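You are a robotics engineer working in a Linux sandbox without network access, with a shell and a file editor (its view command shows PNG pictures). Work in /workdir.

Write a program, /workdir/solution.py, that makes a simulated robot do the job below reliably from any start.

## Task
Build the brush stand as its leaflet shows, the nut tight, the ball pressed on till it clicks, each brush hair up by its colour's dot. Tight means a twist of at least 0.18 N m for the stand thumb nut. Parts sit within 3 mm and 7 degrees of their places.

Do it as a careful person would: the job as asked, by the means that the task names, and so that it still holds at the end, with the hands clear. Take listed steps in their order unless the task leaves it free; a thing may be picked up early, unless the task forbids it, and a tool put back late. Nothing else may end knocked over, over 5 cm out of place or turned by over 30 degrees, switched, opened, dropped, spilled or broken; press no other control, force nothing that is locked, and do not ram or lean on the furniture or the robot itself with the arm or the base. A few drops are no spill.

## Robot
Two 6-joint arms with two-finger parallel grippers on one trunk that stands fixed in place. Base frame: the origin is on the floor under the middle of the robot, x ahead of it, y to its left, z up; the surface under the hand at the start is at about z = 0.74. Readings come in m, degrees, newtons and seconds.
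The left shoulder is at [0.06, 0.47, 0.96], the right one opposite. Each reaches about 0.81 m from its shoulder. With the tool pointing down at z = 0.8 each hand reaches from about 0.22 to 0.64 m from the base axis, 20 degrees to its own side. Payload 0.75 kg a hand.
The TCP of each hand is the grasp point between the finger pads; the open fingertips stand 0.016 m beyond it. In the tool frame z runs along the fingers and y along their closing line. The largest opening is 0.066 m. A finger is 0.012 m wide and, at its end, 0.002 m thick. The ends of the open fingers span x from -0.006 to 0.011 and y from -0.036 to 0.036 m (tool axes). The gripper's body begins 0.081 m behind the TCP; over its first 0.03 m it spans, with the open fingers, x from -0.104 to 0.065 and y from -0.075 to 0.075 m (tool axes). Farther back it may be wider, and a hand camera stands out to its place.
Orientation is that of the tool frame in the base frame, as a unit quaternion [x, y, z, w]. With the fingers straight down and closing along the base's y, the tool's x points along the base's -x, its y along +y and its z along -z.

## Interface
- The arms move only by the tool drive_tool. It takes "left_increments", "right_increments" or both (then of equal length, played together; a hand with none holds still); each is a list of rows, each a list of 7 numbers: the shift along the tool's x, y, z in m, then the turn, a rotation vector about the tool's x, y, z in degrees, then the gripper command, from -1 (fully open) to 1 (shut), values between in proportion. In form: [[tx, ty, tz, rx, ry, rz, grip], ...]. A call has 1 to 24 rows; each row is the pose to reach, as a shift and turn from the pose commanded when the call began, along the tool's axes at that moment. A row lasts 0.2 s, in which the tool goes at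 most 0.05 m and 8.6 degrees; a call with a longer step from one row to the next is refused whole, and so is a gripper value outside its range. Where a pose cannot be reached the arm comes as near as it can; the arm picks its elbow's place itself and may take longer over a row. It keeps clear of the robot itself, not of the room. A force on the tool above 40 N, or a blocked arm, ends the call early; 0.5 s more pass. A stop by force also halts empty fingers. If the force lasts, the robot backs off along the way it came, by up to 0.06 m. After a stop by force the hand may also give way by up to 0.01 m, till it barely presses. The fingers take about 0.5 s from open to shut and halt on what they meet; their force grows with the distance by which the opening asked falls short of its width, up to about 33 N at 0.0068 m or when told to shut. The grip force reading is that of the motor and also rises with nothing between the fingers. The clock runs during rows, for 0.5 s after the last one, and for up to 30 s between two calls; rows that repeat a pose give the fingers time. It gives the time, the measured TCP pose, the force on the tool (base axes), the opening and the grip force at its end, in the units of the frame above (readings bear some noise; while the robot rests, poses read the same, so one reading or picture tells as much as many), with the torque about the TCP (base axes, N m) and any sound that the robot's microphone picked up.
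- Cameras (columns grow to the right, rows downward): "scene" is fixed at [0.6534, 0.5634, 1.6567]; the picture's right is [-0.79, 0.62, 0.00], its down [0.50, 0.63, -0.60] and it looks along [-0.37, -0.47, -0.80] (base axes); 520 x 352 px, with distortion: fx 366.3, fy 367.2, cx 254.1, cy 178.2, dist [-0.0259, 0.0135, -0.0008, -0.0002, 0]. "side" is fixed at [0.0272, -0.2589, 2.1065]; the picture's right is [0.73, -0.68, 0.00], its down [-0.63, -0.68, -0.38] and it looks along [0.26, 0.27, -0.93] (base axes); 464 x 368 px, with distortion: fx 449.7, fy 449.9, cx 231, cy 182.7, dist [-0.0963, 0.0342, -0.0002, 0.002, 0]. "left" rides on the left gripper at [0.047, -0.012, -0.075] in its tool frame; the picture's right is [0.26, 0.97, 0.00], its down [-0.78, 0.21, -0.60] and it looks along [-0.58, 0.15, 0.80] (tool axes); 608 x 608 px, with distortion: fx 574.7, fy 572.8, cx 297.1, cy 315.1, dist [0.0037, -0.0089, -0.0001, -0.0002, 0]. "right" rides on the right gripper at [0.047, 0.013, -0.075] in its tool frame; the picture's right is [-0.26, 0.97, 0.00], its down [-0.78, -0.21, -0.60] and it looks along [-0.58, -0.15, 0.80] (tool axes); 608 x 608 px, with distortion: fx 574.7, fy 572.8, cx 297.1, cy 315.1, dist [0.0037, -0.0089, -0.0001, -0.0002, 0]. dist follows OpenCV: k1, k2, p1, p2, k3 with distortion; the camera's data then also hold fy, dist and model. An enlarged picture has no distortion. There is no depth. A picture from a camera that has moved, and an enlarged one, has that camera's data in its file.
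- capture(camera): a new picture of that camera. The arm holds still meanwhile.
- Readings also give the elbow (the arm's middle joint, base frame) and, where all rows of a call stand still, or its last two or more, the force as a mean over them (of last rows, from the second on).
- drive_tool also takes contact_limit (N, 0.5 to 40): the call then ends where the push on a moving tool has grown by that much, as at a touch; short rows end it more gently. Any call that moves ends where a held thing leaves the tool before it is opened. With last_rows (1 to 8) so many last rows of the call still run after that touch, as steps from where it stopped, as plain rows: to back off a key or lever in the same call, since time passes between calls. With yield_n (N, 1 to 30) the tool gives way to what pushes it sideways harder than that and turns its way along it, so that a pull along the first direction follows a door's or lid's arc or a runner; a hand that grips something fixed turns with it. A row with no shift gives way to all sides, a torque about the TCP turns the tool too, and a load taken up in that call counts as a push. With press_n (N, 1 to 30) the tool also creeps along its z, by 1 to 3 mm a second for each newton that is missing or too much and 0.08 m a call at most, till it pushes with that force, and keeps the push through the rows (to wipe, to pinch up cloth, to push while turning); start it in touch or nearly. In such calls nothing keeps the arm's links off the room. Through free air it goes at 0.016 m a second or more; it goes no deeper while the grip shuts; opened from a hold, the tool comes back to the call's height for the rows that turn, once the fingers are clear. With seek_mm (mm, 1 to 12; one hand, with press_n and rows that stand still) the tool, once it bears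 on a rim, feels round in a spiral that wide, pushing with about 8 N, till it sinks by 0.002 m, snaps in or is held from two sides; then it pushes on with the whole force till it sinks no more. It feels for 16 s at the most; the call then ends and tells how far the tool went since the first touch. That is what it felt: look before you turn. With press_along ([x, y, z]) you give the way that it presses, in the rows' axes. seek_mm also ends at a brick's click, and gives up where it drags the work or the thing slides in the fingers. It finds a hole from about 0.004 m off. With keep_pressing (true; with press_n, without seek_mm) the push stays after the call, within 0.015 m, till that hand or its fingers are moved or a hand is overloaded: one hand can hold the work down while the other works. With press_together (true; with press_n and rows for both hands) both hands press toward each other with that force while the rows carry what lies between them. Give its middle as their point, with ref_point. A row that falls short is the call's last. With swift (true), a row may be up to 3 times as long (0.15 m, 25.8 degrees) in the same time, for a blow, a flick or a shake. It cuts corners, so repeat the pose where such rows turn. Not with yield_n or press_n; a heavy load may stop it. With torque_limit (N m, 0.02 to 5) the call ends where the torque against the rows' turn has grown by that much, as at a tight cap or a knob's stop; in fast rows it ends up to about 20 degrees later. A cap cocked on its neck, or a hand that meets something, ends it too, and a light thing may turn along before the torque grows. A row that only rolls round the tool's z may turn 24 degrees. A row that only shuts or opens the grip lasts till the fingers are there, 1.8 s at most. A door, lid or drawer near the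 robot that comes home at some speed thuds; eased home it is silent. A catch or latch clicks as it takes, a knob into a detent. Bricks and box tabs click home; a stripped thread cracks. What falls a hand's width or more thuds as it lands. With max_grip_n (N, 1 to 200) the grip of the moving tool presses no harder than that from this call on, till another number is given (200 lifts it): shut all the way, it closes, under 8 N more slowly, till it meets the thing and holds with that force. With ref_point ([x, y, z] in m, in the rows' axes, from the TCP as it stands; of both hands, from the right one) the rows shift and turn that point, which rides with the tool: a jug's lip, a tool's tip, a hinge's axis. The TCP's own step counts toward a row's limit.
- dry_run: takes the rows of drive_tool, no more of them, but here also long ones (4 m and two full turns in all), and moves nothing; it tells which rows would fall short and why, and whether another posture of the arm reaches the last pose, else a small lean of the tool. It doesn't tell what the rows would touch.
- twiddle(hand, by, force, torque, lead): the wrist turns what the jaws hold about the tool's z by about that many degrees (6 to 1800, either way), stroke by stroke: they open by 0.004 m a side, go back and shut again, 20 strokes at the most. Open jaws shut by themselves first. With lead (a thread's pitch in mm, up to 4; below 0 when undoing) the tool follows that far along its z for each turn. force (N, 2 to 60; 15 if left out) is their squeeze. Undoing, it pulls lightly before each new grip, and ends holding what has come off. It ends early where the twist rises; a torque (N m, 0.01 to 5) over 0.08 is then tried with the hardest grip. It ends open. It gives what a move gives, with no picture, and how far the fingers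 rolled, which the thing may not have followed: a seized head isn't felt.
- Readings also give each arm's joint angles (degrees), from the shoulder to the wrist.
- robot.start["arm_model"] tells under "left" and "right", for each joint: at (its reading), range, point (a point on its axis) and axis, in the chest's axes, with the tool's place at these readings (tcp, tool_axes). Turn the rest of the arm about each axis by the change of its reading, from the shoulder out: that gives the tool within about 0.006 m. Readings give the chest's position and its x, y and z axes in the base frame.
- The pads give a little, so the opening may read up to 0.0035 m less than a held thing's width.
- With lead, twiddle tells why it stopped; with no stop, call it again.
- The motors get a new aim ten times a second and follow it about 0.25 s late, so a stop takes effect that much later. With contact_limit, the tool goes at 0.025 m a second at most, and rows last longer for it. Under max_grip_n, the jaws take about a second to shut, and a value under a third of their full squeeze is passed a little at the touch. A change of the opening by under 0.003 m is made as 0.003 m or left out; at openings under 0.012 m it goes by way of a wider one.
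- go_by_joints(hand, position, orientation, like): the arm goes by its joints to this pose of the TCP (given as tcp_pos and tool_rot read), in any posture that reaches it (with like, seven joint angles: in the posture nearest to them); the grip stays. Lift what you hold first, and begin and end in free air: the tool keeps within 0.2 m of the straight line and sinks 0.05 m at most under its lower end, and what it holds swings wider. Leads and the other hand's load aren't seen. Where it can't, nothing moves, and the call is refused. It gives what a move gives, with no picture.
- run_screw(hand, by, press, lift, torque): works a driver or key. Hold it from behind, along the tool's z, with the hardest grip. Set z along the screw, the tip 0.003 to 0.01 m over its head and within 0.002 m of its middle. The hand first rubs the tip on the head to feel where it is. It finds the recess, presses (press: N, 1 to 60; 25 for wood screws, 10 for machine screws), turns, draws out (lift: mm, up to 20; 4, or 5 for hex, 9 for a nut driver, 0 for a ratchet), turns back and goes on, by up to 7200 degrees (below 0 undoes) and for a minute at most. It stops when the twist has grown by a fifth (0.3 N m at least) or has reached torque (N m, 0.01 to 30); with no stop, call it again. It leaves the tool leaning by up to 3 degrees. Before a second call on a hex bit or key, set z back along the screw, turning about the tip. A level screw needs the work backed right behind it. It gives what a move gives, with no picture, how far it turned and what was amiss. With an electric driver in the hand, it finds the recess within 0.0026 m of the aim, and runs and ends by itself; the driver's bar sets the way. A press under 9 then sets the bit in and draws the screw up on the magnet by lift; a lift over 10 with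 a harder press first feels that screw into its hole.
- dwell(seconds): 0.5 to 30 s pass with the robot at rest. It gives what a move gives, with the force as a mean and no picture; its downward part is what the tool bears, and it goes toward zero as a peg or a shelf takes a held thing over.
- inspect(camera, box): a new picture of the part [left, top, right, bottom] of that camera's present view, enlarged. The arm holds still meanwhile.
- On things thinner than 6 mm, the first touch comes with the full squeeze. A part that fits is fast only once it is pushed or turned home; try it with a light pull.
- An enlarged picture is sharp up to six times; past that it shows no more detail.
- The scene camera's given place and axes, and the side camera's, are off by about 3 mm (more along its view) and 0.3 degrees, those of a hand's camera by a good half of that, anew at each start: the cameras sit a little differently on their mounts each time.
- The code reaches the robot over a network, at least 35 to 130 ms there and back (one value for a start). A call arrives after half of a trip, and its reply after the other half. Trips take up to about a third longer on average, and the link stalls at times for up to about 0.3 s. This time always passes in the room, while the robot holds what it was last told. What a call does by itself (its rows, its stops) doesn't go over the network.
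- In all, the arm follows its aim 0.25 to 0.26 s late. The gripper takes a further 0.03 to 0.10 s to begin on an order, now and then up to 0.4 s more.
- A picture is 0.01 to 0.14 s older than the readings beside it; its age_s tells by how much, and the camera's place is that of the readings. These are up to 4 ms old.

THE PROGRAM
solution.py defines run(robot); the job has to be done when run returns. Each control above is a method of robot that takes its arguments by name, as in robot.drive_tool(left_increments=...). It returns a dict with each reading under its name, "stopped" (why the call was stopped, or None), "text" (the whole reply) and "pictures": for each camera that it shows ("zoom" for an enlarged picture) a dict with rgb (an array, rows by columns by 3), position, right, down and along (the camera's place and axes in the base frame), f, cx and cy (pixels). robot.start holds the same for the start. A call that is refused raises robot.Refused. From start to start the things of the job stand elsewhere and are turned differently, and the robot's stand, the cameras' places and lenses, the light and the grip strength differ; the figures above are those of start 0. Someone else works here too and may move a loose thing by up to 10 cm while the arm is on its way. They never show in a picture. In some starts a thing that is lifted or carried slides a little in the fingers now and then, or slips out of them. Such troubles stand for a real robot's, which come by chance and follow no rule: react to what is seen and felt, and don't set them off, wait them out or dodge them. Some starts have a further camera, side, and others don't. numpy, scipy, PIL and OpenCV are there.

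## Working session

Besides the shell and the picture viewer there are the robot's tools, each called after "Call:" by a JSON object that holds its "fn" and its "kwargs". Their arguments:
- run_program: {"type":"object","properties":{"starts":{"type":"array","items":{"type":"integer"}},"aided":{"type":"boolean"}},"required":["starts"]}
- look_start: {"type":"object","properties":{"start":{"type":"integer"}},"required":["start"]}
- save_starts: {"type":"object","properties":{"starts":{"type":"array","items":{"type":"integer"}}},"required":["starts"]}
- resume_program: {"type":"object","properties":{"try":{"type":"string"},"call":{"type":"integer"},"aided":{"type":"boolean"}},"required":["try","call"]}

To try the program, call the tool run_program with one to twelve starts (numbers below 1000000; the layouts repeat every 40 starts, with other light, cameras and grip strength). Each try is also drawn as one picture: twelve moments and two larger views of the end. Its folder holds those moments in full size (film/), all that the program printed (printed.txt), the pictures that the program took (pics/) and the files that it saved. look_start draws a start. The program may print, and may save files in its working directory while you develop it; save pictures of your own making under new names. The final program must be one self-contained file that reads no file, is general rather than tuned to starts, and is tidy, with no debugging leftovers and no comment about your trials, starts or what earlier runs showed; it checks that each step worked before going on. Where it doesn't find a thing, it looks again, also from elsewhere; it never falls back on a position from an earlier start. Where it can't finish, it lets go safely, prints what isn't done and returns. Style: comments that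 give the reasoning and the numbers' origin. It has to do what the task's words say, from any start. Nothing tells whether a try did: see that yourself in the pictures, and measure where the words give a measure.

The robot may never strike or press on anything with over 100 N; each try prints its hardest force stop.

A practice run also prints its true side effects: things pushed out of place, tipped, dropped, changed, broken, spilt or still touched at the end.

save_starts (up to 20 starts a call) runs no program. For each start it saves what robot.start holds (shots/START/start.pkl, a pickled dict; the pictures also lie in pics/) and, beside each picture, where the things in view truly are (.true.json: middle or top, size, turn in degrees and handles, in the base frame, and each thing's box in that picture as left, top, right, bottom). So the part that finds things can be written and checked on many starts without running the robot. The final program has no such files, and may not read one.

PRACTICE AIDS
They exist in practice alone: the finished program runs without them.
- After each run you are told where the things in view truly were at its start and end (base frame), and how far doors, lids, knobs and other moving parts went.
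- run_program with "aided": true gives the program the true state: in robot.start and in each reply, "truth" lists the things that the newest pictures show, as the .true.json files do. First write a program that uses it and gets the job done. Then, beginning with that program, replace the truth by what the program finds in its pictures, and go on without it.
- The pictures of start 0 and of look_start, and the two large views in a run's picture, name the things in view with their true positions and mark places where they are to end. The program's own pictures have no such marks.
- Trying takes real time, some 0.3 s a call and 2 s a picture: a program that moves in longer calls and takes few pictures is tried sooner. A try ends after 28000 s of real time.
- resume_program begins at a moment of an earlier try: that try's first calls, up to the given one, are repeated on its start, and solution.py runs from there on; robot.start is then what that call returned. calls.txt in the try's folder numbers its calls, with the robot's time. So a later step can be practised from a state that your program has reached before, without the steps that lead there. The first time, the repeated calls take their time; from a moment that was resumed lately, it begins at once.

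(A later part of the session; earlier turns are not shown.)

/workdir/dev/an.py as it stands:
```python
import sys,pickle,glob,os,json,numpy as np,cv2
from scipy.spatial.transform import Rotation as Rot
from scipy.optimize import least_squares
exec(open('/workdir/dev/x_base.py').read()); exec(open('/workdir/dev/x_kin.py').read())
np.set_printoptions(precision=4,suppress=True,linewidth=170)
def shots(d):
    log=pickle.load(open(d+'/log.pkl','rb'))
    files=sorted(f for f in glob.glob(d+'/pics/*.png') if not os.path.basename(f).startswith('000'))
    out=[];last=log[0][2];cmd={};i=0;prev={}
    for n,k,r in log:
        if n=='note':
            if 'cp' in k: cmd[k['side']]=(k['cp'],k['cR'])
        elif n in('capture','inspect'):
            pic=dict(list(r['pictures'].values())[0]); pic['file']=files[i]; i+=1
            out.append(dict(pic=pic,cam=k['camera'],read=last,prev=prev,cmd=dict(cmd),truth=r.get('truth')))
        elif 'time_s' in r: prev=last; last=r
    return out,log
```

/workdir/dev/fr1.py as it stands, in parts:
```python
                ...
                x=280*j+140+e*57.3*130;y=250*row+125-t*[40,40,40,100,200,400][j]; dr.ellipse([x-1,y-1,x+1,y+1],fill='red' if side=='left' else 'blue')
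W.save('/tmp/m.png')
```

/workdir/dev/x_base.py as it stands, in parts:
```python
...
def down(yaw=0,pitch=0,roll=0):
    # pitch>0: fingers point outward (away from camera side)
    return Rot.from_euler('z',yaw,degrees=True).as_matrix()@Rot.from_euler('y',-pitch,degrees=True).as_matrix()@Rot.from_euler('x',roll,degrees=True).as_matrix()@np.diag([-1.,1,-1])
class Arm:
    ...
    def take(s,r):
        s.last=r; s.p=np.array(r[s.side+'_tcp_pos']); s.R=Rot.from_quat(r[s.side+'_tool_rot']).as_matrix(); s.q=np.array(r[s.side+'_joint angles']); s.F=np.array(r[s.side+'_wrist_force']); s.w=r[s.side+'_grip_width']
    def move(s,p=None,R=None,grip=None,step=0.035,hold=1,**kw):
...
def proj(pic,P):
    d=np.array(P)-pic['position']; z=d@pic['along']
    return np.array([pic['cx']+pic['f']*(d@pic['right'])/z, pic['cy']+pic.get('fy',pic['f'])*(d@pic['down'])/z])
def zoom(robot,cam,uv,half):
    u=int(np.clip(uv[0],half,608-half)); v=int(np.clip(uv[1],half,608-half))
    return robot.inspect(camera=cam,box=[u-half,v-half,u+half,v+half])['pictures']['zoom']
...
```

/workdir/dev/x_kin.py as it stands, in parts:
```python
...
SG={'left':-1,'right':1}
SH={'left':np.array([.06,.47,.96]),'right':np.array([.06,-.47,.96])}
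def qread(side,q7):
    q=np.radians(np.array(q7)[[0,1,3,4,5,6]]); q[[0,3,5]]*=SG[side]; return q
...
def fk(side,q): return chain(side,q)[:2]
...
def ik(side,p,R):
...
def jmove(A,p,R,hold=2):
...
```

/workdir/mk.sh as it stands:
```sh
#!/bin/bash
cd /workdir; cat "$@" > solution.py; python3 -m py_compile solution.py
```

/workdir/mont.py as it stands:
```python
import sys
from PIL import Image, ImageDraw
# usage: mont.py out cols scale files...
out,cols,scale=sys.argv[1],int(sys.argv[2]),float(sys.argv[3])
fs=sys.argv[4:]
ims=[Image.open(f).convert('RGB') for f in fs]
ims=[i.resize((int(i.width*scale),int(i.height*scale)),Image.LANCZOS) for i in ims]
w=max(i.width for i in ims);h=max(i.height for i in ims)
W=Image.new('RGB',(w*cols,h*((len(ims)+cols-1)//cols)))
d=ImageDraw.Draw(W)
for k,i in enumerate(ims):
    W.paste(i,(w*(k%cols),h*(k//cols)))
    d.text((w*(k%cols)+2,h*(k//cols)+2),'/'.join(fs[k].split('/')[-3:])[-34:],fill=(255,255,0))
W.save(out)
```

```bash
cd /workdir; d=$(ls -d runs/* | tail -1); echo $d; cut -c1-400 $d/printed.txt | head -48
```

```text
runs/006_start3
every row is in reach
left hand would fall short: row 1 (row 1: the arm is stretched; short by 0.332 m and 0.0 degrees; no clear posture reaches the last pose from here)
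1.9
 e [ 0.08 -1.54 -0.05 -0.08 -0.4   0.56] dp [ 2.  -0.6 12.8] z 0.9372 F [10.5 -6.2 -1.2] [0.03, 0.24, 0.06] 0.066
 e [ 0.1  -1.51 -0.11 -0.12 -0.27  0.61] dp [ 1.9 -0.5 12.7] z 0.9373 F [10.9 -5.7 -0.2] [0.1, 0.27, 0.0] 0.066
0 1.5 e [ 0.16 -1.44 -0.2  -0.2  -0.1   0.02] dp [ 1.93 -0.22 12.5 ] z 0.9375 F [ 9.9 -5.5 -0.7] [0.2, 0.19, -0.01] 0.066
0 -0.3 e [-0.   -1.32 -0.41 -0.43 -0.1   0.49] dp [ 1.94 -2.44 12.9 ] z 0.9371 F [ 0.9 -0.4 -5.1] [-0.24, -0.2, 0.0] 0.066
0 [ 1.34  0.01 -0.01 -0.3  -0.34 -0.3  -0.06  0.21  0.39  0.36  0.81  1.3   0.23]
1 1.5 e [-0.26 -0.2  -0.37  0.18 -0.16 -0.15] dp [ 1.54 -2.6   3.88] z 0.9344 F [-4.4  2.4  2.3] [0.05, -0.03, -0.03] 0.066
1 -0.3 e [-0.09 -1.46 -0.4  -0.09 -0.36 -0.09] dp [ 2.74 -2.62 14.14] z 0.9382 F [ 7.  -4.3 -2.9] [0.19, 0.14, 0.01] 0.066
1 [1.7  1.65 1.64 1.16 1.09 1.13 1.14 1.18 1.14 1.12 1.14 1.42 1.43]
2 1.5 e [-0.09 -1.36 -0.22 -0.08  0.09  0.08] dp [ 0.88 -1.51 11.62] z 0.9294 F [10.1 -5.3  0.1] [0.13, 0.26, 0.01] 0.066
2 -0.3 e [-0.15 -1.39 -0.44  0.06 -0.35 -0.11] dp [ 2.86 -2.76 13.92] z 0.9379 F [-1.7  1.4 -5.9] [-0.13, -0.28, -0.03] 0.066
2 [1.72 0.65 0.48 0.14 0.14 0.14 0.14 0.28 0.65 0.62 0.79 1.09 0.84]
3 1.5 e [-0.13 -1.41 -0.73  0.53 -0.08 -0.12] dp [ 4.22 -1.9  15.43] z 0.9346 F [ 4.7 -2.7 -2.9] [0.08, 0.3, 0.05] 0.066
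3 -0.3 e [ 0.03 -1.41 -0.72 -0.74  0.06  0.45] dp [ 2.72 -3.48 15.21] z 0.9348 F [ 2.3 -0.3 -4.4] [0.13, 0.05, -0.08] 0.066
3 [ 0.97  0.33  0.33  0.44  0.01  0.01 -0.09 -0.09 -0.09  0.67  0.67  1.16  0.41]
4 1.5 e [-0.08 -1.43 -0.4   0.34  0.17 -0.5 ] dp [ 1.89 -0.7  13.18] z 0.9351 F [ 2.7 -3.  -3.7] [-0.05, -0.33, -0.04] 0.066
4 -0.3 e [-0.1  -1.4  -0.41  0.41 -0.44 -0.48] dp [ 3.66 -1.68 13.86] z 0.9365 F [-1.1  0.5 -3.6] [0.07, 0.04, 0.0] 0.066
4 [ 1.33  0.38  0.14  0.14  0.14  0.14 -0.    0.02  0.    0.    0.98  1.2   0.3 ]
5 1.5 e [ 0.02 -1.34 -0.51  0.1  -0.2  -0.27] dp [ 3.5 -1.5 13.7] z 0.9363 F [-0.6 -0.6 -2.8] [0.18, 0.03, -0.03] 0.066
5 -0.3 e [-0.06 -1.44 -0.35  0.17 -0.32 -0.72] dp [ 2.9 -1.7 13.7] z 0.9363 F [-1.4 -0.2 -4.6] [0.09, -0.11, -0.08] 0.066
5 [1.77 0.49 0.44 0.42 0.42 0.42 0.42 0.44 0.44 0.44 0.95 1.21 0.22]
above e [ 0.08 -0.18 -0.1   0.09 -0.17 -0.32] dp [2.  0.3 1.6] z 0.7884 F [-0.1 -0.1  2. ] [0.04, -0.18, 0.0] 0.0161
STOP stopped in row 8 (left hand): the force on the tool changed by as much as was asked; the commanded pose now lies on the row's line, as far along as the tool got
touch e [ 0.08  2.64  0.26 -0.14 -3.84  0.31] dp [  2.2  -0.3 -18.9] z 0.7689 F [-3.4  0.1  1.1] [-0.14, -0.27, 0.1] 0.0161
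stopped in row 8 (left hand): the force on the tool changed by as much as was asked; the commanded pose now lies on the row's line, as far along as the tool got ["left joints allow a turn about the tool's z of", 'stopped in row 8 (left hand)']
 e [ 0.03  2.7   0.12 -0.02 -3.51  0.17] dp [  1.9  -0.3 -18.8] z 0.7688 F [ 8.1 -1.5  1.6] [0.01, 0.31, 0.04] 0.0161
[('left_mean force', [6.46, -1.62, 0.78]), ('right_mean force', [-0.64, 0.76, -0.74])]
push e [ 0.01 -0.03  0.61 -0.02 -1.28  0.04] dp [ 0.   0.  -1.9] z 0.7687 F [ 4.5 -1.2  6.4] [-0.01, 0.4, 0.04] 0.0158
push e [ 0.01  0.29  0.54 -0.05 -1.41  0.06] dp [-0.1  0.  -3.8] z 0.7686 F [ 3.2 -0.4  8.5] [-0.04, 0.39, 0.03] 0.0158
push e [ 0.06  0.61  0.51 -0.07 -1.6   0.01] dp [-0.3  0.3 -5.9] z 0.7687 F [-0.9  1.1 11.3] [-0.04, 0.04, -0.05] 0.0158
push e [-0.02  0.91  0.5   0.1  -1.87 -0.19] dp [-0.3  0.2 -7.9] z 0.7687 F [-6.8  2.2 13.2] [0.06, 0.32, -0.08] 0.0161
push e [-0.02  1.18  0.52  0.1  -2.16 -0.31] dp [-0.4  0.2 -9.8] z 0.7686 F [-6.1  1.  17.9] [0.01, 0.39, -0.09] 0.0158
up e [ 0.01 -1.21  0.58 -0.04 -1.57 -0.18] dp [ 4.5 -1.1  5.9] z 0.8029 F [ 1.  -0.4 -7.1] [-0.01, -0.28, -0.04] 0.0161
dn e [ 0.02  0.4   0.79 -0.04 -1.77 -0.16] dp [-0.7  0.2 -5.6] z 0.7944 F [ 1.3 -0.8  4.5] [0.11, 0.25, -0.07] 0.0161
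Traceback (most recent call last):
  File "solution.py", line 47, in run
    try: main(robot)
         ~~~~^^^^^^^
  File "solution.py", line 114, in main
    A.move(A.cp+[0,0,.1],grip=-1); jmove(A,G-Rg[:,2]*.08,Rg); A.move(G); robot.capture(camera='left'); A.move(grip=1); show(A,'grip')
                                   ~~~~~^^^^^^^^^^^^^^^^^^^^
  File "solution.py", line 78, in jmove
```

```bash
cd /workdir/dev && cat > fr2.py <<'E'
from an import *
np.set_printoptions(precision=2)
log=pickle.load(open(sys.argv[1]+'/log.pkl','rb'))
q0=ik('left',[0.45,0.25,0.95],down(-30,20)); side='left'
for i,(n,k,r) in enumerate(log[:165]):
    if n=='note':
        r=log[i-1][2]; qc=ik(side,k['cp'],k['cR']); q=qread(side,r[side+'_joint angles'])
        d=np.degrees(qc-q0); j=abs(d).argmax()
        print(j,'%5.2f'%d[j],' '.join('%6.2f'%x for x in np.degrees(q-q0)),' |',' '.join('%6.1f'%x for x in 1e3*(np.array(r['left_tcp_pos'])-[0.45,0.25,0.95])),' |',' '.join('%5.1f'%x for x in r['left_wrist_force']),r['time_s'], r['right_tcp_pos'][2],r['right_joint angles'][:2])
E
python3 fr2.py ../runs/006_start3
```

```text
0  1.50   1.32   1.58   0.08   0.11   0.14   0.06  |    3.7   10.5  -12.5  |   9.9  -5.5  -0.7 4.4 0.9908 [-43.5, 3.0]
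4  0.00   0.02   1.48   0.18   0.01   0.14  -0.04  |   -1.8    1.3  -12.8  |   9.2  -5.4  -0.1 5.3 0.9908 [-43.5, 3.0]
0 -0.15   0.02   1.38   0.28   0.11   0.04  -0.34  |   -1.8    1.3  -12.7  |   7.3  -4.1  -1.6 6.1 0.9908 [-43.5, 3.0]
0 -0.30  -0.28   1.38   0.28   0.31   0.14  -0.34  |   -3.1    0.4  -12.9  |   0.9  -0.4  -5.1 6.9 0.9908 [-43.5, 3.0]
0 -0.15  -0.28   1.38   0.28   0.31   0.14  -0.24  |   -3.3    0.1  -12.9  |   3.3  -2.1  -3.3 7.7 0.9908 [-43.5, 3.0]
4  0.00  -0.28   1.38   0.28   0.31   0.14  -0.04  |   -3.2    0.2  -12.9  |   2.9  -1.8  -4.1 8.5 0.9908 [-43.5, 3.0]
0  0.15  -0.08   1.38   0.28   0.01   0.04  -0.04  |   -2.5    1.1  -12.9  |   6.1  -4.3  -1.9 9.3 0.9908 [-43.5, 3.0]
0  0.30   0.22   1.38   0.28  -0.09   0.04   0.26  |   -1.8    2.3  -12.9  |  10.1  -6.1  -0.5 10.2 0.9908 [-43.5, 3.0]
0  0.45   0.42   1.38   0.28  -0.19   0.04   0.46  |   -0.9    3.2  -12.6  |   9.4  -4.5  -1.3 11.0 0.9908 [-43.5, 3.0]
0  0.60   0.42   1.38   0.28   0.01   0.14   0.16  |   -1.3    4.1  -12.8  |   4.0  -1.4  -4.0 11.8 0.9908 [-43.5, 3.0]
0  0.90   0.82   1.38   0.28   0.01   0.14   0.36  |    0.6    6.7  -12.9  |   3.4  -1.8  -3.7 12.6 0.9908 [-43.5, 3.0]
0  1.20   1.32   1.38   0.28  -0.39   0.14   0.56  |    1.7    9.1  -12.7  |   4.3  -3.3  -1.5 13.4 0.9908 [-43.5, 3.0]
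4  0.00   0.22   1.38   0.28  -0.19   0.24   0.26  |   -2.2    3.1  -13.0  |   0.6   1.0  -4.1 14.3 0.9908 [-43.5, 3.0]
1  1.50   0.22   1.78   0.38  -0.19   0.14   0.26  |   -1.9    2.8  -15.6  |  -4.4   2.4   2.3 15.1 0.9908 [-43.5, 3.0]
4  0.00   0.12   1.78   0.28   0.01   0.14  -0.04  |   -2.1    2.4  -15.5  |   4.3  -1.8  -4.5 15.9 0.9908 [-43.5, 3.0]
1 -0.15   0.12   1.68   0.28   0.01   0.34  -0.04  |   -2.6    2.6  -15.4  |   1.9  -1.4  -6.7 16.7 0.9908 [-43.5, 3.0]
1 -0.30   0.12   1.28   0.28   0.01   0.34   0.36  |   -2.7    2.6  -11.8  |   7.0  -4.3  -2.9 17.5 0.9908 [-43.5, 3.0]
1 -0.15   0.12   1.28   0.28   0.01   0.14   0.36  |   -1.9    2.5  -11.7  |   7.3  -4.3  -0.5 18.3 0.9908 [-43.5, 3.0]
4  0.00   0.12   1.28   0.28   0.01  -0.06   0.36  |   -1.6    2.3  -11.5  |   8.3  -3.4  -0.5 19.1 0.9908 [-43.5, 3.0]
1  0.15   0.12   1.28   0.28  -0.29  -0.06   0.36  |   -1.9    1.5  -11.5  |   3.8  -1.9  -1.0 19.9 0.9908 [-43.5, 3.0]
1  0.30   0.12   1.28   0.28   0.01   0.04   0.16  |   -1.8    2.5  -11.8  |  -2.4   2.4  -2.1 20.7 0.9908 [-43.5, 3.0]
1  0.45   0.02   1.28   0.28   0.11   0.04   0.06  |   -1.9    2.3  -11.8  |   1.2   0.0  -0.1 21.5 0.9908 [-43.5, 3.0]
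1  0.60   0.02   1.28   0.28   0.11   0.04   0.06  |   -2.0    2.3  -11.8  |  -0.6   1.4   0.0 22.3 0.9908 [-43.5, 3.0]
1  0.90   0.12   1.28   0.28   0.01  -0.06   0.06  |   -1.8    2.0  -11.7  |  -0.6  -1.2   2.0 23.1 0.9908 [-43.5, 3.0]
1  1.20   0.12   1.48   0.28   0.01   0.04   0.06  |   -2.2    2.0  -13.8  |  -2.1   1.8   1.8 23.9 0.9908 [-43.5, 3.0]
4  0.00   0.02   1.48   0.28   0.21   0.04  -0.04  |   -1.9    2.4  -13.6  |   8.8  -5.3  -2.2 24.7 0.9908 [-43.5, 3.0]
2  1.50   0.02   1.48   1.58   0.11   0.04  -0.04  |   -7.8    5.4  -20.6  |  10.1  -5.3   0.1 25.5 0.9908 [-43.5, 3.0]
4  0.00   0.02   1.48   0.58   0.11   0.04  -0.04  |   -3.2    2.7  -15.0  |  -1.4   0.4  -6.3 26.4 0.9908 [-43.5, 3.0]
2 -0.15   0.12   1.48   0.38   0.11   0.14  -0.04  |   -2.5    2.4  -14.1  |  -0.5   1.0  -5.2 27.2 0.9908 [-43.5, 3.0]
2 -0.30   0.12   1.48  -0.02   0.11   0.44  -0.04  |   -1.5    2.0  -12.1  |  -1.7   1.4  -5.9 28.0 0.9908 [-43.5, 3.0]
2 -0.15   0.02   1.48  -0.02   0.11   0.44  -0.04  |   -1.5    2.0  -12.1  |   3.3  -0.5  -1.7 28.8 0.9908 [-43.5, 3.0]
1  0.00   0.02   1.48  -0.02   0.11   0.44  -0.04  |   -1.5    2.0  -12.1  |   4.1  -1.3  -3.2 29.6 0.9908 [-43.5, 3.0]
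2  0.15   0.02   1.48  -0.02   0.11   0.34  -0.04  |   -1.2    1.8  -12.0  |   9.4  -3.6  -0.7 30.4 0.9908 [-43.5, 3.0]
2  0.30   0.02   1.48   0.18   0.11   0.14  -0.04  |   -1.5    1.9  -12.6  |   9.8  -5.6  -0.3 31.2 0.9908 [-43.5, 3.0]
2  0.45   0.02   1.48   0.48   0.01  -0.06  -0.04  |   -2.7    2.2  -14.6  |   7.8  -4.4  -2.4 32.1 0.9908 [-43.5, 3.0]
2  0.60   0.12   1.48   0.48  -0.09  -0.06  -0.04  |   -2.9    1.9  -14.6  |   6.6  -3.8  -1.2 32.9 0.9908 [-43.5, 3.0]
2  0.90   0.02   1.48   0.68   0.21   0.04  -0.24  |   -3.1    3.0  -15.6  |   8.7  -3.7  -0.9 33.7 0.9908 [-43.5, 3.0]
2  1.20   0.02   1.48   0.88   0.01   0.04   0.16  |   -4.7    3.3  -16.6  |   7.6  -4.3  -0.7 34.5 0.9908 [-43.5, 3.0]
1  0.00   0.02   1.48   0.68   0.11   0.14   0.06  |   -3.8    3.1  -15.4  |   1.9   0.4  -4.8 35.3 0.9908 [-43.5, 3.0]
3  1.50   0.02   1.48   0.68   1.11   0.14   0.06  |   -2.3    5.3  -15.4  |   4.7  -2.7  -2.9 36.1 0.9908 [-43.5, 3.0]
1  0.00   0.02   1.48   0.68   0.31   0.14   0.06  |   -3.3    3.2  -15.4  |   2.6  -1.5  -4.0 36.9 0.9908 [-43.5, 3.0]
3 -0.15   0.02   1.48   0.68   0.31   0.14  -0.04  |   -3.3    3.1  -15.4  |   0.0  -0.7  -4.0 37.7 0.9908 [-43.5, 3.0]
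3 -0.30   0.02   1.48   0.68   0.31   0.04  -0.14  |   -3.1    2.8  -15.2  |   2.3  -0.3  -4.4 38.6 0.9908 [-43.5, 3.0]
3 -0.15   0.02   1.48   0.38   0.01   0.14  -0.14  |   -2.9    1.8  -14.1  |  -1.7   0.9  -5.6 39.4 0.9908 [-43.5, 3.0]
1  0.00   0.02   1.48   0.38   0.01   0.14  -0.14  |   -2.7    1.7  -13.8  |  -2.8   1.3  -5.0 40.2 0.9908 [-43.5, 3.0]
3  0.15   0.02   1.48   0.38  -0.09   0.14   0.36  |   -2.8    1.6  -13.7  |   4.4  -2.2  -2.8 41.0 0.9908 [-43.5, 3.0]
3  0.30   0.02   1.48   0.38  -0.09   0.14   0.36  |   -2.8    1.6  -13.7  |   3.8  -2.3  -2.6 41.8 0.9908 [-43.5, 3.0]
3  0.45   0.02   1.48   0.38  -0.09   0.14   0.36  |   -2.8    1.6  -13.7  |   3.6  -2.5  -2.8 42.6 0.9908 [-43.5, 3.0]
3  0.60   0.02   1.48   0.38   0.61   0.14   0.16  |   -1.7    3.1  -13.9  |   4.5  -3.1  -3.2 43.5 0.9908 [-43.5, 3.0]
3  0.90   0.02   1.48   0.38   0.61   0.14   0.16  |   -1.7    3.1  -13.9  |   5.1  -4.0  -3.4 44.3 0.9908 [-43.5, 3.0]
3  1.20   0.02   1.48   0.38   1.21   0.04  -0.14  |   -0.6    4.5  -13.5  |   4.7  -2.1  -1.3 45.1 0.9908 [-43.5, 3.0]
1  0.00   0.02   1.48   0.38   0.41   0.04   0.16  |   -1.8    2.6  -13.7  |   5.1  -2.9  -4.1 45.9 0.9908 [-43.5, 3.0]
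4  1.50   0.02   1.48   0.38  -0.29   1.34   0.46  |   -6.2    3.1  -14.9  |   2.7  -3.0  -3.7 46.8 0.9908 [-43.5, 3.0]
4  0.00   0.02   1.48   0.38  -0.29   0.34   0.26  |   -3.7    1.5  -13.7  |   2.3  -1.9  -2.6 47.7 0.9908 [-43.5, 3.0]
4 -0.15   0.02   1.48   0.38  -0.29   0.14   0.36  |   -2.8    1.2  -13.5  |   3.8  -2.4  -2.5 48.5 0.9908 [-43.5, 3.0]
4 -0.30   0.02   1.48   0.38  -0.29   0.14   0.36  |   -2.8    1.2  -13.5  |  -1.1   0.5  -3.6 49.3 0.9908 [-43.5, 3.0]
4 -0.15   0.02   1.48   0.38  -0.29   0.14   0.36  |   -2.8    1.2  -13.5  |   3.3  -2.4  -2.9 50.3 0.9908 [-43.5, 3.0]
1  0.00   0.02   1.48   0.38  -0.29   0.14   0.36  |   -2.8    1.2  -13.5  |   4.1  -1.9  -3.1 51.2 0.9908 [-43.5, 3.0]
4  0.15   0.02   1.48   0.38  -0.29   0.04   0.36  |   -2.5    1.1  -13.4  |   2.3  -1.1  -3.5 52.2 0.9908 [-43.5, 3.0]
4  0.30   0.02   1.48   0.38  -0.19   0.14   0.36  |   -2.7    1.4  -13.5  |   1.7  -1.5  -3.5 53.0 0.9908 [-43.5, 3.0]
4  0.45   0.02   1.48   0.28  -0.19   0.14   0.36  |   -2.7    1.5  -13.5  |   8.4  -4.1  -3.3 53.8 0.9908 [-43.5, 3.0]
4  0.60   0.02   1.48   0.28  -0.19   0.14   0.36  |   -2.7    1.5  -13.5  |   7.0  -4.5  -2.6 54.6 0.9908 [-43.5, 3.0]
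4  0.90   0.02   1.48   0.38   0.11   0.94   0.36  |   -4.6    3.2  -14.2  |   1.3  -1.4  -4.4 55.4 0.9908 [-43.5, 3.0]
4  1.20   0.02   1.48   0.38   0.01   1.24   0.26  |   -5.3    3.4  -14.5  |  -0.5   0.1  -4.6 56.2 0.9908 [-43.5, 3.0]
1  0.00   0.02   1.48   0.38   0.01   0.34   0.26  |   -3.1    2.3  -13.8  |   2.4  -2.4  -1.8 57.0 0.9908 [-43.5, 3.0]
5  1.50   0.02   1.48   0.38  -0.19   0.34   1.96  |   -3.5    1.5  -13.7  |  -0.6  -0.6  -2.8 57.8 0.9908 [-43.5, 3.0]
4  0.00   0.02   1.48   0.28   0.01   0.34   0.66  |   -2.7    2.2  -13.7  |  -0.9  -0.2  -3.3 58.6 0.9908 [-43.5, 3.0]
5 -0.15   0.02   1.48   0.28  -0.19   0.34   0.56  |   -2.9    1.8  -13.7  |  -1.3   0.5  -4.6 59.4 0.9908 [-43.5, 3.0]
5 -0.30   0.02   1.48   0.28  -0.19   0.34   0.56  |   -2.9    1.7  -13.7  |  -1.4  -0.2  -4.6 60.2 0.9908 [-43.5, 3.0]
5 -0.15   0.02   1.48   0.28  -0.19   0.34   0.56  |   -2.9    1.7  -13.7  |  -0.9   0.5  -4.1 61.0 0.9908 [-43.5, 3.0]
1  0.00   0.02   1.48   0.28  -0.19   0.34   0.56  |   -2.9    1.7  -13.7  |  -1.5   0.5  -4.0 61.8 0.9908 [-43.5, 3.0]
5  0.15   0.02   1.48   0.28  -0.19   0.34   0.56  |   -2.9    1.7  -13.7  |  -0.5   0.4  -3.9 62.6 0.9908 [-43.5, 3.0]
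5  0.30   0.02   1.48   0.28  -0.19   0.34   0.56  |   -2.9    1.8  -13.7  |  -0.5   0.1  -3.4 63.4 0.9908 [-43.5, 3.0]
5  0.45   0.02   1.48   0.28  -0.19   0.24   0.56  |   -2.9    1.8  -13.6  |   2.0  -0.7  -2.1 64.2 0.9908 [-43.5, 3.0]
5  0.60   0.02   1.48   0.28  -0.19   0.24   0.56  |   -2.9    1.8  -13.6  |   1.1  -0.4  -2.8 65.0 0.9908 [-43.5, 3.0]
5  0.90   0.02   1.48   0.28  -0.19   0.04   0.96  |   -2.5    1.6  -13.4  |   5.9  -3.4  -0.9 65.8 0.9908 [-43.5, 3.0]
5  1.20   0.02   1.48   0.28  -0.19  -0.06   1.26  |   -1.9    1.2  -13.2  |   7.3  -4.3  -1.0 66.6 0.9908 [-43.5, 3.0]
4  0.00   0.02   1.48   0.28   0.11   0.14   0.26  |   -2.5    2.2  -13.5  |  -0.1  -0.1  -4.1 67.4 0.9908 [-43.5, 3.0]
1 17.33  15.92  17.68   6.98   0.21  -4.06  -3.94  |  -12.0  129.8 -161.6  |  -2.5  -0.4   2.9 69.6 0.9908 [-43.5, 3.0]
1 17.33  15.92  17.68   6.98   0.21  -4.06  -3.84  |  -12.0  129.7 -161.6  |  -0.1  -0.1   2.0 71.0 0.9908 [-43.5, 3.0]
```

```bash
cd /workdir && cat > dev/x4.py <<'E'
np.set_printoptions(precision=2,suppress=True,linewidth=170)
import builtins
_f=open('out.txt','w')
def print(*a): builtins.print(*a,file=_f,flush=True)
def goj(A,p,R):
    r=A.robot.go_by_joints(hand=A.side,position=[float(x) for x in p],orientation=[float(x) for x in Rot.from_matrix(R).as_quat()]); A.take(r); A.cp=np.array(p,float); A.cR=R; return r
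def show(A,t=''):
    print(t,'dp',' '.join('%5.1f'%x for x in (A.p-A.cp)*1e3),' q',' '.join('%5.1f'%x for x in np.degrees(qread(A.side,A.q))),'F',*A.F)
def main(robot):
    T={t['name']:np.array(t['centre']) for t in robot.start['truth']}
    A=Arm(robot,'left')
    r=goj(A,[0.45,0.25,0.95],down(-30,20)); show(A)
    for i in range(4): A.move(hold=0); show(A,'zero')
    for i in range(4): A.move(A.cp+[0,0,1e-5],hold=0); show(A,'tiny')
    A.move(A.cp-[0,0,.02])
    for i in range(12): A.move(A.cp-[0,0,.001],hold=0); show(A,'1mm')
    for i in range(8): A.move(A.cp-[0,0,.004],step=.002,hold=0); show(A,'4mm')
    for i in range(6): A.move(A.cp+[0,0,.03],hold=0); A.move(A.cp-[0,0,.03],step=.005,hold=0); show(A,'rep')
    for i in range(4): A.move(A.cp+[0,0,.03],hold=0); A.move(A.cp-[0,0,.03],step=.005,hold=6); show(A,'rep hold')
    F=T['brush stand foot']; Rg=down(-42,40); G=np.array([F[0],F[1],0.81])
    A.move(A.cp+[0,0,.05],grip=-1); jmove(A,G+[-.04,.04,0.01],Rg); A.move(G+[0,0,.005]); robot.capture(camera='left'); A.move(grip=1); show(A,'grip')
    tr=lambda:[(t['centre'],t['yaw'],t['tilt']) for t in robot.capture(camera='left')['truth'] if 'foot' in t['name']]
    for i in range(3):
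        r=A.move(A.cp+[0,0,0.008],step=.004); show(A,'lift'+str(tr()))
    for i in range(8):
        r=A.move(A.cp+[-.002,.008,0.0],step=.004); show(A,'drag'+str(tr()))
        if np.linalg.norm(A.F)>25: break
    A.move(A.cp-[0,0,.024],step=.004); A.move(grip=-1); A.move(A.cp+[-.03,.03,.1])
E
./mk.sh dev/x_base.py dev/x_kin.py dev/x4.py
```

```text
(no output)
```

Call:
{"fn": "run_program", "kwargs": {"starts": [3], "aided": true}}

```text
start 3: the program crashed; ended at 63 s after 51 calls; force stops 0; side effects: none; picture: runs/007_start3/film.png
truly, at the start (base frame, m): brush stand foot middle [0.465, 0.01, 0.825], turned -90.0 degrees; drip dish middle [0.36, 0.185, 0.76], turned -90.0 degrees; short sleeve middle [0.466, 0.244, 0.759], turned -91.0 degrees; socket disc middle [0.317, 0.39, 0.763], turned 142.0 degrees; long sleeve middle [0.621, 0.242, 0.751], turned 89.0 degrees; guide disc middle [0.537, 0.332, 0.761], turned -93.0 degrees; fibre washer middle [0.325, 0.055, 0.761], turned -90.0 degrees; red-handled brush middle [0.467, -0.219, 0.847], turned -90.0 degrees; orange-handled brush middle [0.377, -0.275, 0.847], turned -90.0 degrees; yellow-handled brush middle [0.465, -0.329, 0.847], turned -90.0 degrees; green-handled brush middle [0.377, -0.163, 0.847], turned -90.0 degrees; blue-handled brush middle [0.377, -0.327, 0.847], turned -90.0 degrees; purple-handled brush middle [0.467, -0.163, 0.847], turned -90.0 degrees; black-handled brush middle [0.377, -0.219, 0.847], turned -90.0 degrees; white-handled brush middle [0.465, -0.273, 0.847], turned -90.0 degrees; stand thumb nut middle [0.325, -0.01, 0.759], turned -90.0 degrees
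truly, at the end (base frame, m): brush stand foot middle [0.465, 0.01, 0.825], turned -90.0 degrees; drip dish middle [0.36, 0.185, 0.76], turned -90.0 degrees; short sleeve middle [0.466, 0.244, 0.759], turned -91.0 degrees; socket disc middle [0.317, 0.39, 0.763], turned 142.0 degrees; long sleeve middle [0.621, 0.242, 0.751], turned 89.0 degrees; guide disc middle [0.537, 0.332, 0.761], turned -93.0 degrees; fibre washer middle [0.325, 0.055, 0.761], turned -90.0 degrees; red-handled brush middle [0.467, -0.219, 0.847], turned -90.0 degrees; orange-handled brush middle [0.377, -0.275, 0.847], turned -90.0 degrees; yellow-handled brush middle [0.465, -0.329, 0.847], turned -90.0 degrees; green-handled brush middle [0.377, -0.163, 0.847], turned -90.0 degrees; blue-handled brush middle [0.377, -0.327, 0.847], turned -90.0 degrees; purple-handled brush middle [0.467, -0.163, 0.847], turned -90.0 degrees; black-handled brush middle [0.377, -0.219, 0.847], turned -90.0 degrees; white-handled brush middle [0.465, -0.273, 0.847], turned -90.0 degrees; stand thumb nut middle [0.325, -0.01, 0.759], turned -90.0 degrees
Traceback (most recent call last):
  File "solution.py", line 47, in run
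    try: main(robot)
         ~~~~^^^^^^^
  File "solution.py", line 108, in main
    A.move(A.cp+[0,0,.05],grip=-1); jmove(A,G+[-.04,.04,0.01],Rg); A.move(G+[0,0,.005]); robot.capture(camera='left'); A.move(grip=1); show(A,'grip')
                                    ~~~~~^^^^^^^^^^^^^^^^^^^^^^^^
  File "solution.py", line 78, in jmove
    P=[fk(A.side,q0+(q1-q0)*k/n) for k in range(n+1)]
                     ~~^~~
TypeError: unsupported operand type(s) for -: 'NoneType' and 'float'
```

```bash
cd /workdir; d=$(ls -d runs/* | tail -1); echo $d; cut -c1-400 $d/out.txt
```

```text
runs/007_start3
 dp  -2.0  -0.1 -13.0  q -29.5   9.7 103.6  -0.2  48.8   0.5 F 10.5 -6.3 -1.2
zero dp  -1.7  -0.2 -12.8  q -29.5   9.6 103.7  -0.2  48.6   0.6 F 10.5 -6.0 -0.1
zero dp  -1.7  -0.2 -12.8  q -29.5   9.6 103.7  -0.2  48.6   0.6 F 10.6 -6.5 -0.8
zero dp  -1.7  -0.2 -12.8  q -29.5   9.6 103.7  -0.2  48.6   0.6 F 10.6 -6.4 -1.2
zero dp  -1.7  -0.2 -12.8  q -29.5   9.6 103.7  -0.2  48.6   0.6 F 10.9 -6.3 -0.2
tiny dp  -1.7  -0.2 -12.8  q -29.5   9.6 103.7  -0.2  48.6   0.6 F 10.0 -6.6 -1.3
tiny dp  -1.7  -0.2 -12.8  q -29.5   9.6 103.7  -0.2  48.6   0.6 F 10.9 -6.2 -1.0
tiny dp  -1.7  -0.2 -12.8  q -29.5   9.6 103.7  -0.2  48.6   0.6 F 9.9 -5.8 -0.1
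tiny dp  -1.7  -0.2 -12.8  q -29.5   9.6 103.7  -0.2  48.6   0.6 F 10.0 -7.0 -1.3
1mm dp  -1.6   0.9  -2.5  q -29.4   9.7 106.1  -0.2  44.7   0.8 F 0.5 -1.6 4.5
1mm dp  -1.5   0.6  -2.8  q -29.4   9.9 106.1  -0.2  44.7   0.8 F -1.4 0.0 4.4
1mm dp  -0.9   0.4  -2.9  q -29.4  10.1 106.1  -0.2  44.4   0.8 F 1.4 -1.8 4.6
1mm dp  -1.3   0.4  -2.8  q -29.4  10.1 106.3  -0.2  44.3   0.8 F 0.2 -1.5 4.9
1mm dp  -1.3   0.4  -1.8  q -29.4  10.1 106.3  -0.2  44.3   0.8 F 0.8 -1.2 4.4
1mm dp  -1.1   0.4  -2.1  q -29.4  10.3 106.3  -0.2  44.0   0.8 F 1.1 -0.7 4.0
1mm dp  -1.3   0.7  -2.3  q -29.4  10.3 106.5  -0.2  43.8   0.8 F 1.1 -1.5 4.8
1mm dp  -1.5   0.6  -2.3  q -29.4  10.4 106.7  -0.2  43.6   0.8 F 0.8 -0.3 4.5
1mm dp  -1.2   0.5  -2.9  q -29.4  10.5 106.7  -0.2  43.3   0.8 F 1.0 -0.8 4.1
1mm dp  -1.4   0.4  -2.4  q -29.4  10.5 106.9  -0.2  43.2   0.8 F 0.0 -0.7 4.2
1mm dp  -1.3   0.5  -2.7  q -29.4  10.7 106.9  -0.2  43.0   0.8 F 1.0 -0.3 5.8
1mm dp  -1.3   0.5  -1.7  q -29.4  10.7 106.9  -0.2  43.0   0.8 F 1.2 0.2 4.3
4mm dp  -1.3   0.8  -1.8  q -29.4  11.0 107.4  -0.2  42.2   0.8 F 0.9 -0.2 4.0
4mm dp  -1.2   0.4  -2.0  q -29.4  11.4 107.7  -0.2  41.5   0.8 F 0.9 -1.1 5.9
4mm dp  -0.3   0.0  -2.3  q -29.4  12.0 107.7  -0.2  40.8   0.8 F 0.4 -0.5 4.5
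4mm dp  -1.4   0.6  -2.4  q -29.4  12.2 108.4  -0.2  40.0   0.8 F 1.5 -1.2 4.2
4mm dp  -1.6   0.5  -2.6  q -29.4  12.6 108.8  -0.2  39.2   0.8 F 1.0 -0.1 4.4
4mm dp  -1.2   0.3  -2.8  q -29.4  13.1 108.9  -0.2  38.6   0.8 F 0.8 -1.7 4.0
4mm dp  -1.3   0.3  -2.1  q -29.4  13.4 109.3  -0.2  37.9   0.8 F 1.2 -0.4 4.7
4mm dp  -1.5   0.5  -2.7  q -29.4  13.8 109.6  -0.2  37.2   0.8 F 0.8 -0.9 4.3
rep dp  -1.4   0.5  -2.0  q -29.4  13.8 109.6  -0.2  37.3   0.6 F -0.2 0.8 5.1
rep dp  -1.2   0.3  -2.2  q -29.4  13.8 109.5  -0.2  37.2   0.7 F 1.7 -1.2 5.0
rep dp  -0.8   0.0  -2.1  q -29.4  13.9 109.4  -0.2  37.3   0.7 F 1.1 -0.5 5.5
rep dp  -0.8   0.4  -1.5  q -29.4  13.8 109.4  -0.2  37.3   0.7 F 1.1 -0.1 4.5
rep dp  -1.1   0.2  -2.1  q -29.4  13.8 109.5  -0.2  37.3   0.7 F 1.2 -1.1 4.8
rep dp  -0.6   0.0  -3.2  q -29.4  14.0 109.5  -0.2  37.1   0.7 F 0.0 -1.0 5.0
rep hold dp  -0.9   0.1  -3.2  q -29.4  14.0 109.5  -0.2  37.1   0.7 F 0.6 -0.9 4.3
rep hold dp  -2.1   0.8  -2.9  q -29.4  13.8 109.7  -0.2  37.2   0.8 F 0.1 -1.8 3.0
rep hold dp  -1.3   0.5  -2.8  q -29.4  13.9 109.6  -0.2  37.1   0.8 F 0.8 0.1 5.5
rep hold dp  -1.4   0.3  -1.7  q -29.4  13.7 109.6  -0.2  37.3   0.8 F 0.0 -0.2 5.6
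```

```bash
cd /workdir && python3 - <<'E'
s=open('dev/x4.py').read()
a=s.index("    for i in range(4): A.move(hold=0)"); b=s.index("    F=T['brush")
s=s[:a]+s[b:]
s=s.replace("Rg=down(-42,40)","Rg=down(-48,35)").replace("0.81])","0.815])")
open('dev/x5.py','w').write(s)
E
sed -i 's/15<D\[4\]/4<D[4]/' dev/x_kin.py; ./mk.sh dev/x_base.py dev/x_kin.py dev/x5.py
```

```text
(no output)
```

Call:
{"fn": "run_program", "kwargs": {"starts": [3], "aided": true}}

```text
start 3: the program ran to its end; ended at 20 s after 17 calls; force stops 0; side effects: none; picture: runs/008_start3/film.png
truly, at the start (base frame, m): brush stand foot middle [0.465, 0.01, 0.825], turned -90.0 degrees; drip dish middle [0.36, 0.185, 0.76], turned -90.0 degrees; short sleeve middle [0.466, 0.244, 0.759], turned -91.0 degrees; socket disc middle [0.317, 0.39, 0.763], turned 142.0 degrees; long sleeve middle [0.621, 0.242, 0.751], turned 89.0 degrees; guide disc middle [0.537, 0.332, 0.761], turned -93.0 degrees; fibre washer middle [0.325, 0.055, 0.761], turned -90.0 degrees; red-handled brush middle [0.467, -0.219, 0.847], turned -90.0 degrees; orange-handled brush middle [0.377, -0.275, 0.847], turned -90.0 degrees; yellow-handled brush middle [0.465, -0.329, 0.847], turned -90.0 degrees; green-handled brush middle [0.377, -0.163, 0.847], turned -90.0 degrees; blue-handled brush middle [0.377, -0.327, 0.847], turned -90.0 degrees; purple-handled brush middle [0.467, -0.163, 0.847], turned -90.0 degrees; black-handled brush middle [0.377, -0.219, 0.847], turned -90.0 degrees; white-handled brush middle [0.465, -0.273, 0.847], turned -90.0 degrees; stand thumb nut middle [0.325, -0.01, 0.759], turned -90.0 degrees
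truly, at the end (base frame, m): brush stand foot middle [0.46, 0.018, 0.825], turned -86.0 degrees; drip dish middle [0.36, 0.185, 0.76], turned -90.0 degrees; short sleeve middle [0.466, 0.244, 0.759], turned -91.0 degrees; socket disc middle [0.317, 0.39, 0.763], turned 142.0 degrees; long sleeve middle [0.621, 0.242, 0.751], turned 89.0 degrees; guide disc middle [0.537, 0.332, 0.761], turned -93.0 degrees; fibre washer middle [0.325, 0.055, 0.761], turned -90.0 degrees; red-handled brush middle [0.467, -0.219, 0.847], turned -90.0 degrees; orange-handled brush middle [0.377, -0.275, 0.847], turned -90.0 degrees; yellow-handled brush middle [0.465, -0.329, 0.847], turned -90.0 degrees; green-handled brush middle [0.377, -0.163, 0.847], turned -90.0 degrees; blue-handled brush middle [0.377, -0.327, 0.847], turned -90.0 degrees; purple-handled brush middle [0.467, -0.163, 0.847], turned -90.0 degrees; black-handled brush middle [0.377, -0.219, 0.847], turned -90.0 degrees; white-handled brush middle [0.465, -0.273, 0.847], turned -90.0 degrees; stand thumb nut middle [0.325, -0.01, 0.759], turned -90.0 degrees
```

```bash
cd /workdir; d=$(ls -d runs/* | tail -1); echo $d; cut -c1-400 $d/out.txt
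```

```text
runs/008_start3
 dp  -1.9  -0.1 -12.9  q -29.5   9.7 103.5  -0.2  49.0   0.4 F 10.4 -6.4 -1.2
grip dp  -3.1   4.7 -10.1  q -48.7  42.4  81.1   1.0  22.9  -1.7 F -7.9 9.1 2.3
lift[([0.465, 0.011, 0.825], -90.0, 0)] dp  -3.8   5.4 -17.9  q -48.7  42.4  80.7   1.1  24.0  -2.2 F -2.3 3.6 -6.2
lift[([0.464, 0.012, 0.825], -89.0, 0)] dp  -4.1   6.1 -25.7  q -48.7  42.4  80.5   1.1  24.6  -2.4 F 3.7 -4.2 -9.9
lift[([0.463, 0.013, 0.825], -89.0, 0)] dp  -5.0   7.3 -33.7  q -48.7  42.3  80.3   1.2  25.6  -2.4 F 9.8 -9.6 -15.2
drag[([0.46, 0.018, 0.825], -86.0, 0)] dp  -6.1   4.8 -33.3  q -48.5  41.3  82.1   0.9  25.0  -1.9 F 17.2 -20.1 -14.3
```

```bash
cd /workdir && cat > dev/x6.py <<'E'
def goj(A,p,R):
    r=A.robot.go_by_joints(hand=A.side,position=[float(x) for x in p],orientation=[float(x) for x in Rot.from_matrix(R).as_quat()]); A.take(r); A.cp=np.array(p,float); A.cR=R; return r
def main(robot):
    T={t['name']:np.array(t['centre']) for t in robot.start['truth']}
    L=Arm(robot,'left');R=Arm(robot,'right')
    goj(L,[0.35,0.35,1.05],down(0)); goj(R,[0.35,-0.45,1.05],down(0))
    jmove(R,[0.27,-0.12,1.09],down(92,54))
    for a in (0,45,90,135,-45,-90):
        jmove(L,[0.35,0.35,1.05],down(a))
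        for g in (-1,0.7):
            if g>0 and a not in (90,-90): continue
            L.move(grip=g)
            p=robot.capture(camera='right')['pictures']['right']; zoom(robot,'right',proj(p,L.p+[0,0,.09]),170)
    jmove(R,[0.35,-0.45,1.05],down(0)); L.move(grip=-1)
    def look(A,tg,az,pitch,dist,half=None):
        s=A.side; cam=np.array([.047,.0125*SG[s],-.075]); al=np.array([-.58,-.15*SG[s],.8]); Rr=down(az,pitch)
        p=np.array(tg)-Rr@(cam+al*dist)
        if ik(s,p,Rr) is None: print('no',tg,az,pitch); return
        jmove(A,p,Rr); pic=robot.capture(camera=s)['pictures'][s]
        if half: zoom(robot,s,proj(pic,tg),half)
    F=T['brush stand foot']
    look(L,F-[0,0,.04],-45,0,.36)
    look(L,F,-65,30,.25,200)
    look(L,[0.31,0.06,0.76],-75,25,.22,120)
    look(L,[0.36,0.12,0.76],-70,25,.27)
    look(L,[0.41,0.12,0.76],-65,25,.29)
    look(L,T['guide disc'],-20,30,.19,200)
    look(L,T['short sleeve'],-30,30,.19,100)
    look(L,T['socket disc'],-60,30,.19,200)
    jmove(L,[0.3,0.4,1.05],down(0))
    look(R,F-[0,0,.04],50,-10,.42)
    jmove(R,[0.25,-0.2,1.05],down(0))
    look(R,[0.38,-0.17,0.85],40,25,.27)
    look(R,[0.38,-0.25,0.85],35,25,.26)
    look(R,[0.38,-0.3,0.85],65,25,.26)
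E
./mk.sh dev/x_base.py dev/x_kin.py dev/x6.py
```

```text
(no output)
```

Call:
{"fn": "run_program", "kwargs": {"starts": [3], "aided": true}}

```text
start 3: the program ran to its end; ended at 67 s after 59 calls; force stops 0; side effects: none; picture: runs/009_start3/film.png
truly, at the start (base frame, m): brush stand foot middle [0.465, 0.01, 0.825], turned -90.0 degrees; drip dish middle [0.36, 0.185, 0.76], turned -90.0 degrees; short sleeve middle [0.466, 0.244, 0.759], turned -91.0 degrees; socket disc middle [0.317, 0.39, 0.763], turned 142.0 degrees; long sleeve middle [0.621, 0.242, 0.751], turned 89.0 degrees; guide disc middle [0.537, 0.332, 0.761], turned -93.0 degrees; fibre washer middle [0.325, 0.055, 0.761], turned -90.0 degrees; red-handled brush middle [0.467, -0.219, 0.847], turned -90.0 degrees; orange-handled brush middle [0.377, -0.275, 0.847], turned -90.0 degrees; yellow-handled brush middle [0.465, -0.329, 0.847], turned -90.0 degrees; green-handled brush middle [0.377, -0.163, 0.847], turned -90.0 degrees; blue-handled brush middle [0.377, -0.327, 0.847], turned -90.0 degrees; purple-handled brush middle [0.467, -0.163, 0.847], turned -90.0 degrees; black-handled brush middle [0.377, -0.219, 0.847], turned -90.0 degrees; white-handled brush middle [0.465, -0.273, 0.847], turned -90.0 degrees; stand thumb nut middle [0.325, -0.01, 0.759], turned -90.0 degrees
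truly, at the end (base frame, m): brush stand foot middle [0.465, 0.01, 0.825], turned -90.0 degrees; drip dish middle [0.36, 0.185, 0.76], turned -90.0 degrees; short sleeve middle [0.466, 0.244, 0.759], turned -91.0 degrees; socket disc middle [0.317, 0.39, 0.763], turned 142.0 degrees; long sleeve middle [0.621, 0.242, 0.751], turned 89.0 degrees; guide disc middle [0.537, 0.332, 0.761], turned -93.0 degrees; fibre washer middle [0.325, 0.055, 0.761], turned -90.0 degrees; red-handled brush middle [0.467, -0.219, 0.847], turned -90.0 degrees; orange-handled brush middle [0.377, -0.275, 0.847], turned -90.0 degrees; yellow-handled brush middle [0.465, -0.329, 0.847], turned -90.0 degrees; green-handled brush middle [0.377, -0.163, 0.847], turned -90.0 degrees; blue-handled brush middle [0.377, -0.327, 0.847], turned -90.0 degrees; purple-handled brush middle [0.467, -0.163, 0.847], turned -90.0 degrees; black-handled brush middle [0.377, -0.219, 0.847], turned -90.0 degrees; white-handled brush middle [0.465, -0.273, 0.847], turned -90.0 degrees; stand thumb nut middle [0.325, -0.01, 0.759], turned -90.0 degrees
no [0.537 0.332 0.761] -20 30
no [0.466 0.244 0.759] -30 30
no [0.465 0.01  0.785] 50 -10
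```

```bash
cd /workdir/dev; d=$(ls -d ../runs/* | tail -1); cat > g1.py <<'E'
from an import *
S,log=shots(sys.argv[1])
CAL={'left':([-7.7,-2.1,-5.4,25.9,28.1,-3.1],[3.6,3.2,0],[3.7,-1.3,-.8]),'right':([0.8,10.7,-7.9,0.4,-4.5,6.4],[1,-4,0],[-2.2,-1.3,-.2])}
def corr(side,q):
    o,b,t=[np.array(x)*1e-3 for x in CAL[side]]
    p0,R0=fk(side,q);p,R=fk(side,q+o);B=Rot.from_rotvec(b).as_matrix();p=SH[side]+B@(p-SH[side])+t;R=B@R
    D=R@R0.T; return D,p-D@p0
ims=[]
for s in [s for s in S if 'zoom' in s['pic']['file']][:8]:
    pic=dict(s['pic']);D,t=corr('right',qread('right',s['read']['right_joint angles']))
    for k in('right','down','along'): pic[k]=D@pic[k]
    pic['position']=D@pic['position']+t
    D,t=corr('left',qread('left',s['read']['left_joint angles']));p=D@s['read']['left_tcp_pos']+t;R=D@Rot.from_quat(s['read']['left_tool_rot']).as_matrix()
    im=cv2.imread(pic['file']);im=(255*(im/255.)**.55).astype(np.uint8);im=cv2.resize(im,None,fx=1.4,fy=1.4)[::-1,::-1].copy();n=im.shape[0]
    v=R.T@(p-pic['position']);ax=0 if abs(v[1])>abs(v[0]) else 1; print(v)
    P=lambda a,z:tuple((n-1.4*proj(pic,p+R[:,ax]*a/1e3+R[:,2]*z/1e3)).astype(int))
    for a in range(-120,121,20):
        for z in range(-200,21,20): cv2.circle(im,P(a,z),2,(0,0,255) if a and z else (0,255,0),-1)
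        cv2.putText(im,str(a),P(a,30),0,.4,(255,0,0))
    for z in range(-200,21,20): cv2.putText(im,str(z),P(100,z),0,.4,(255,0,0))
    ims.append(im)
cv2.imwrite('/tmp/m.png',np.vstack([np.hstack([ims[0],ims[2]]),np.hstack([ims[7],ims[5]])]))
E
python3 g1.py $d; cd ..; python3 mont.py /tmp/m2.png 4 0.75 $(ls dev/$d/pics/*.png | tail -n +22)
```

```text
[-0.0873  0.5571  0.07  ]
[-0.4538  0.3349  0.0691]
[-0.5571 -0.0867  0.0707]
[-0.5573 -0.0868  0.0707]
[-0.3327 -0.4556  0.0704]
[0.3312 0.4581 0.0724]
[0.5579 0.0912 0.0731]
[0.5583 0.0897 0.0717]
```

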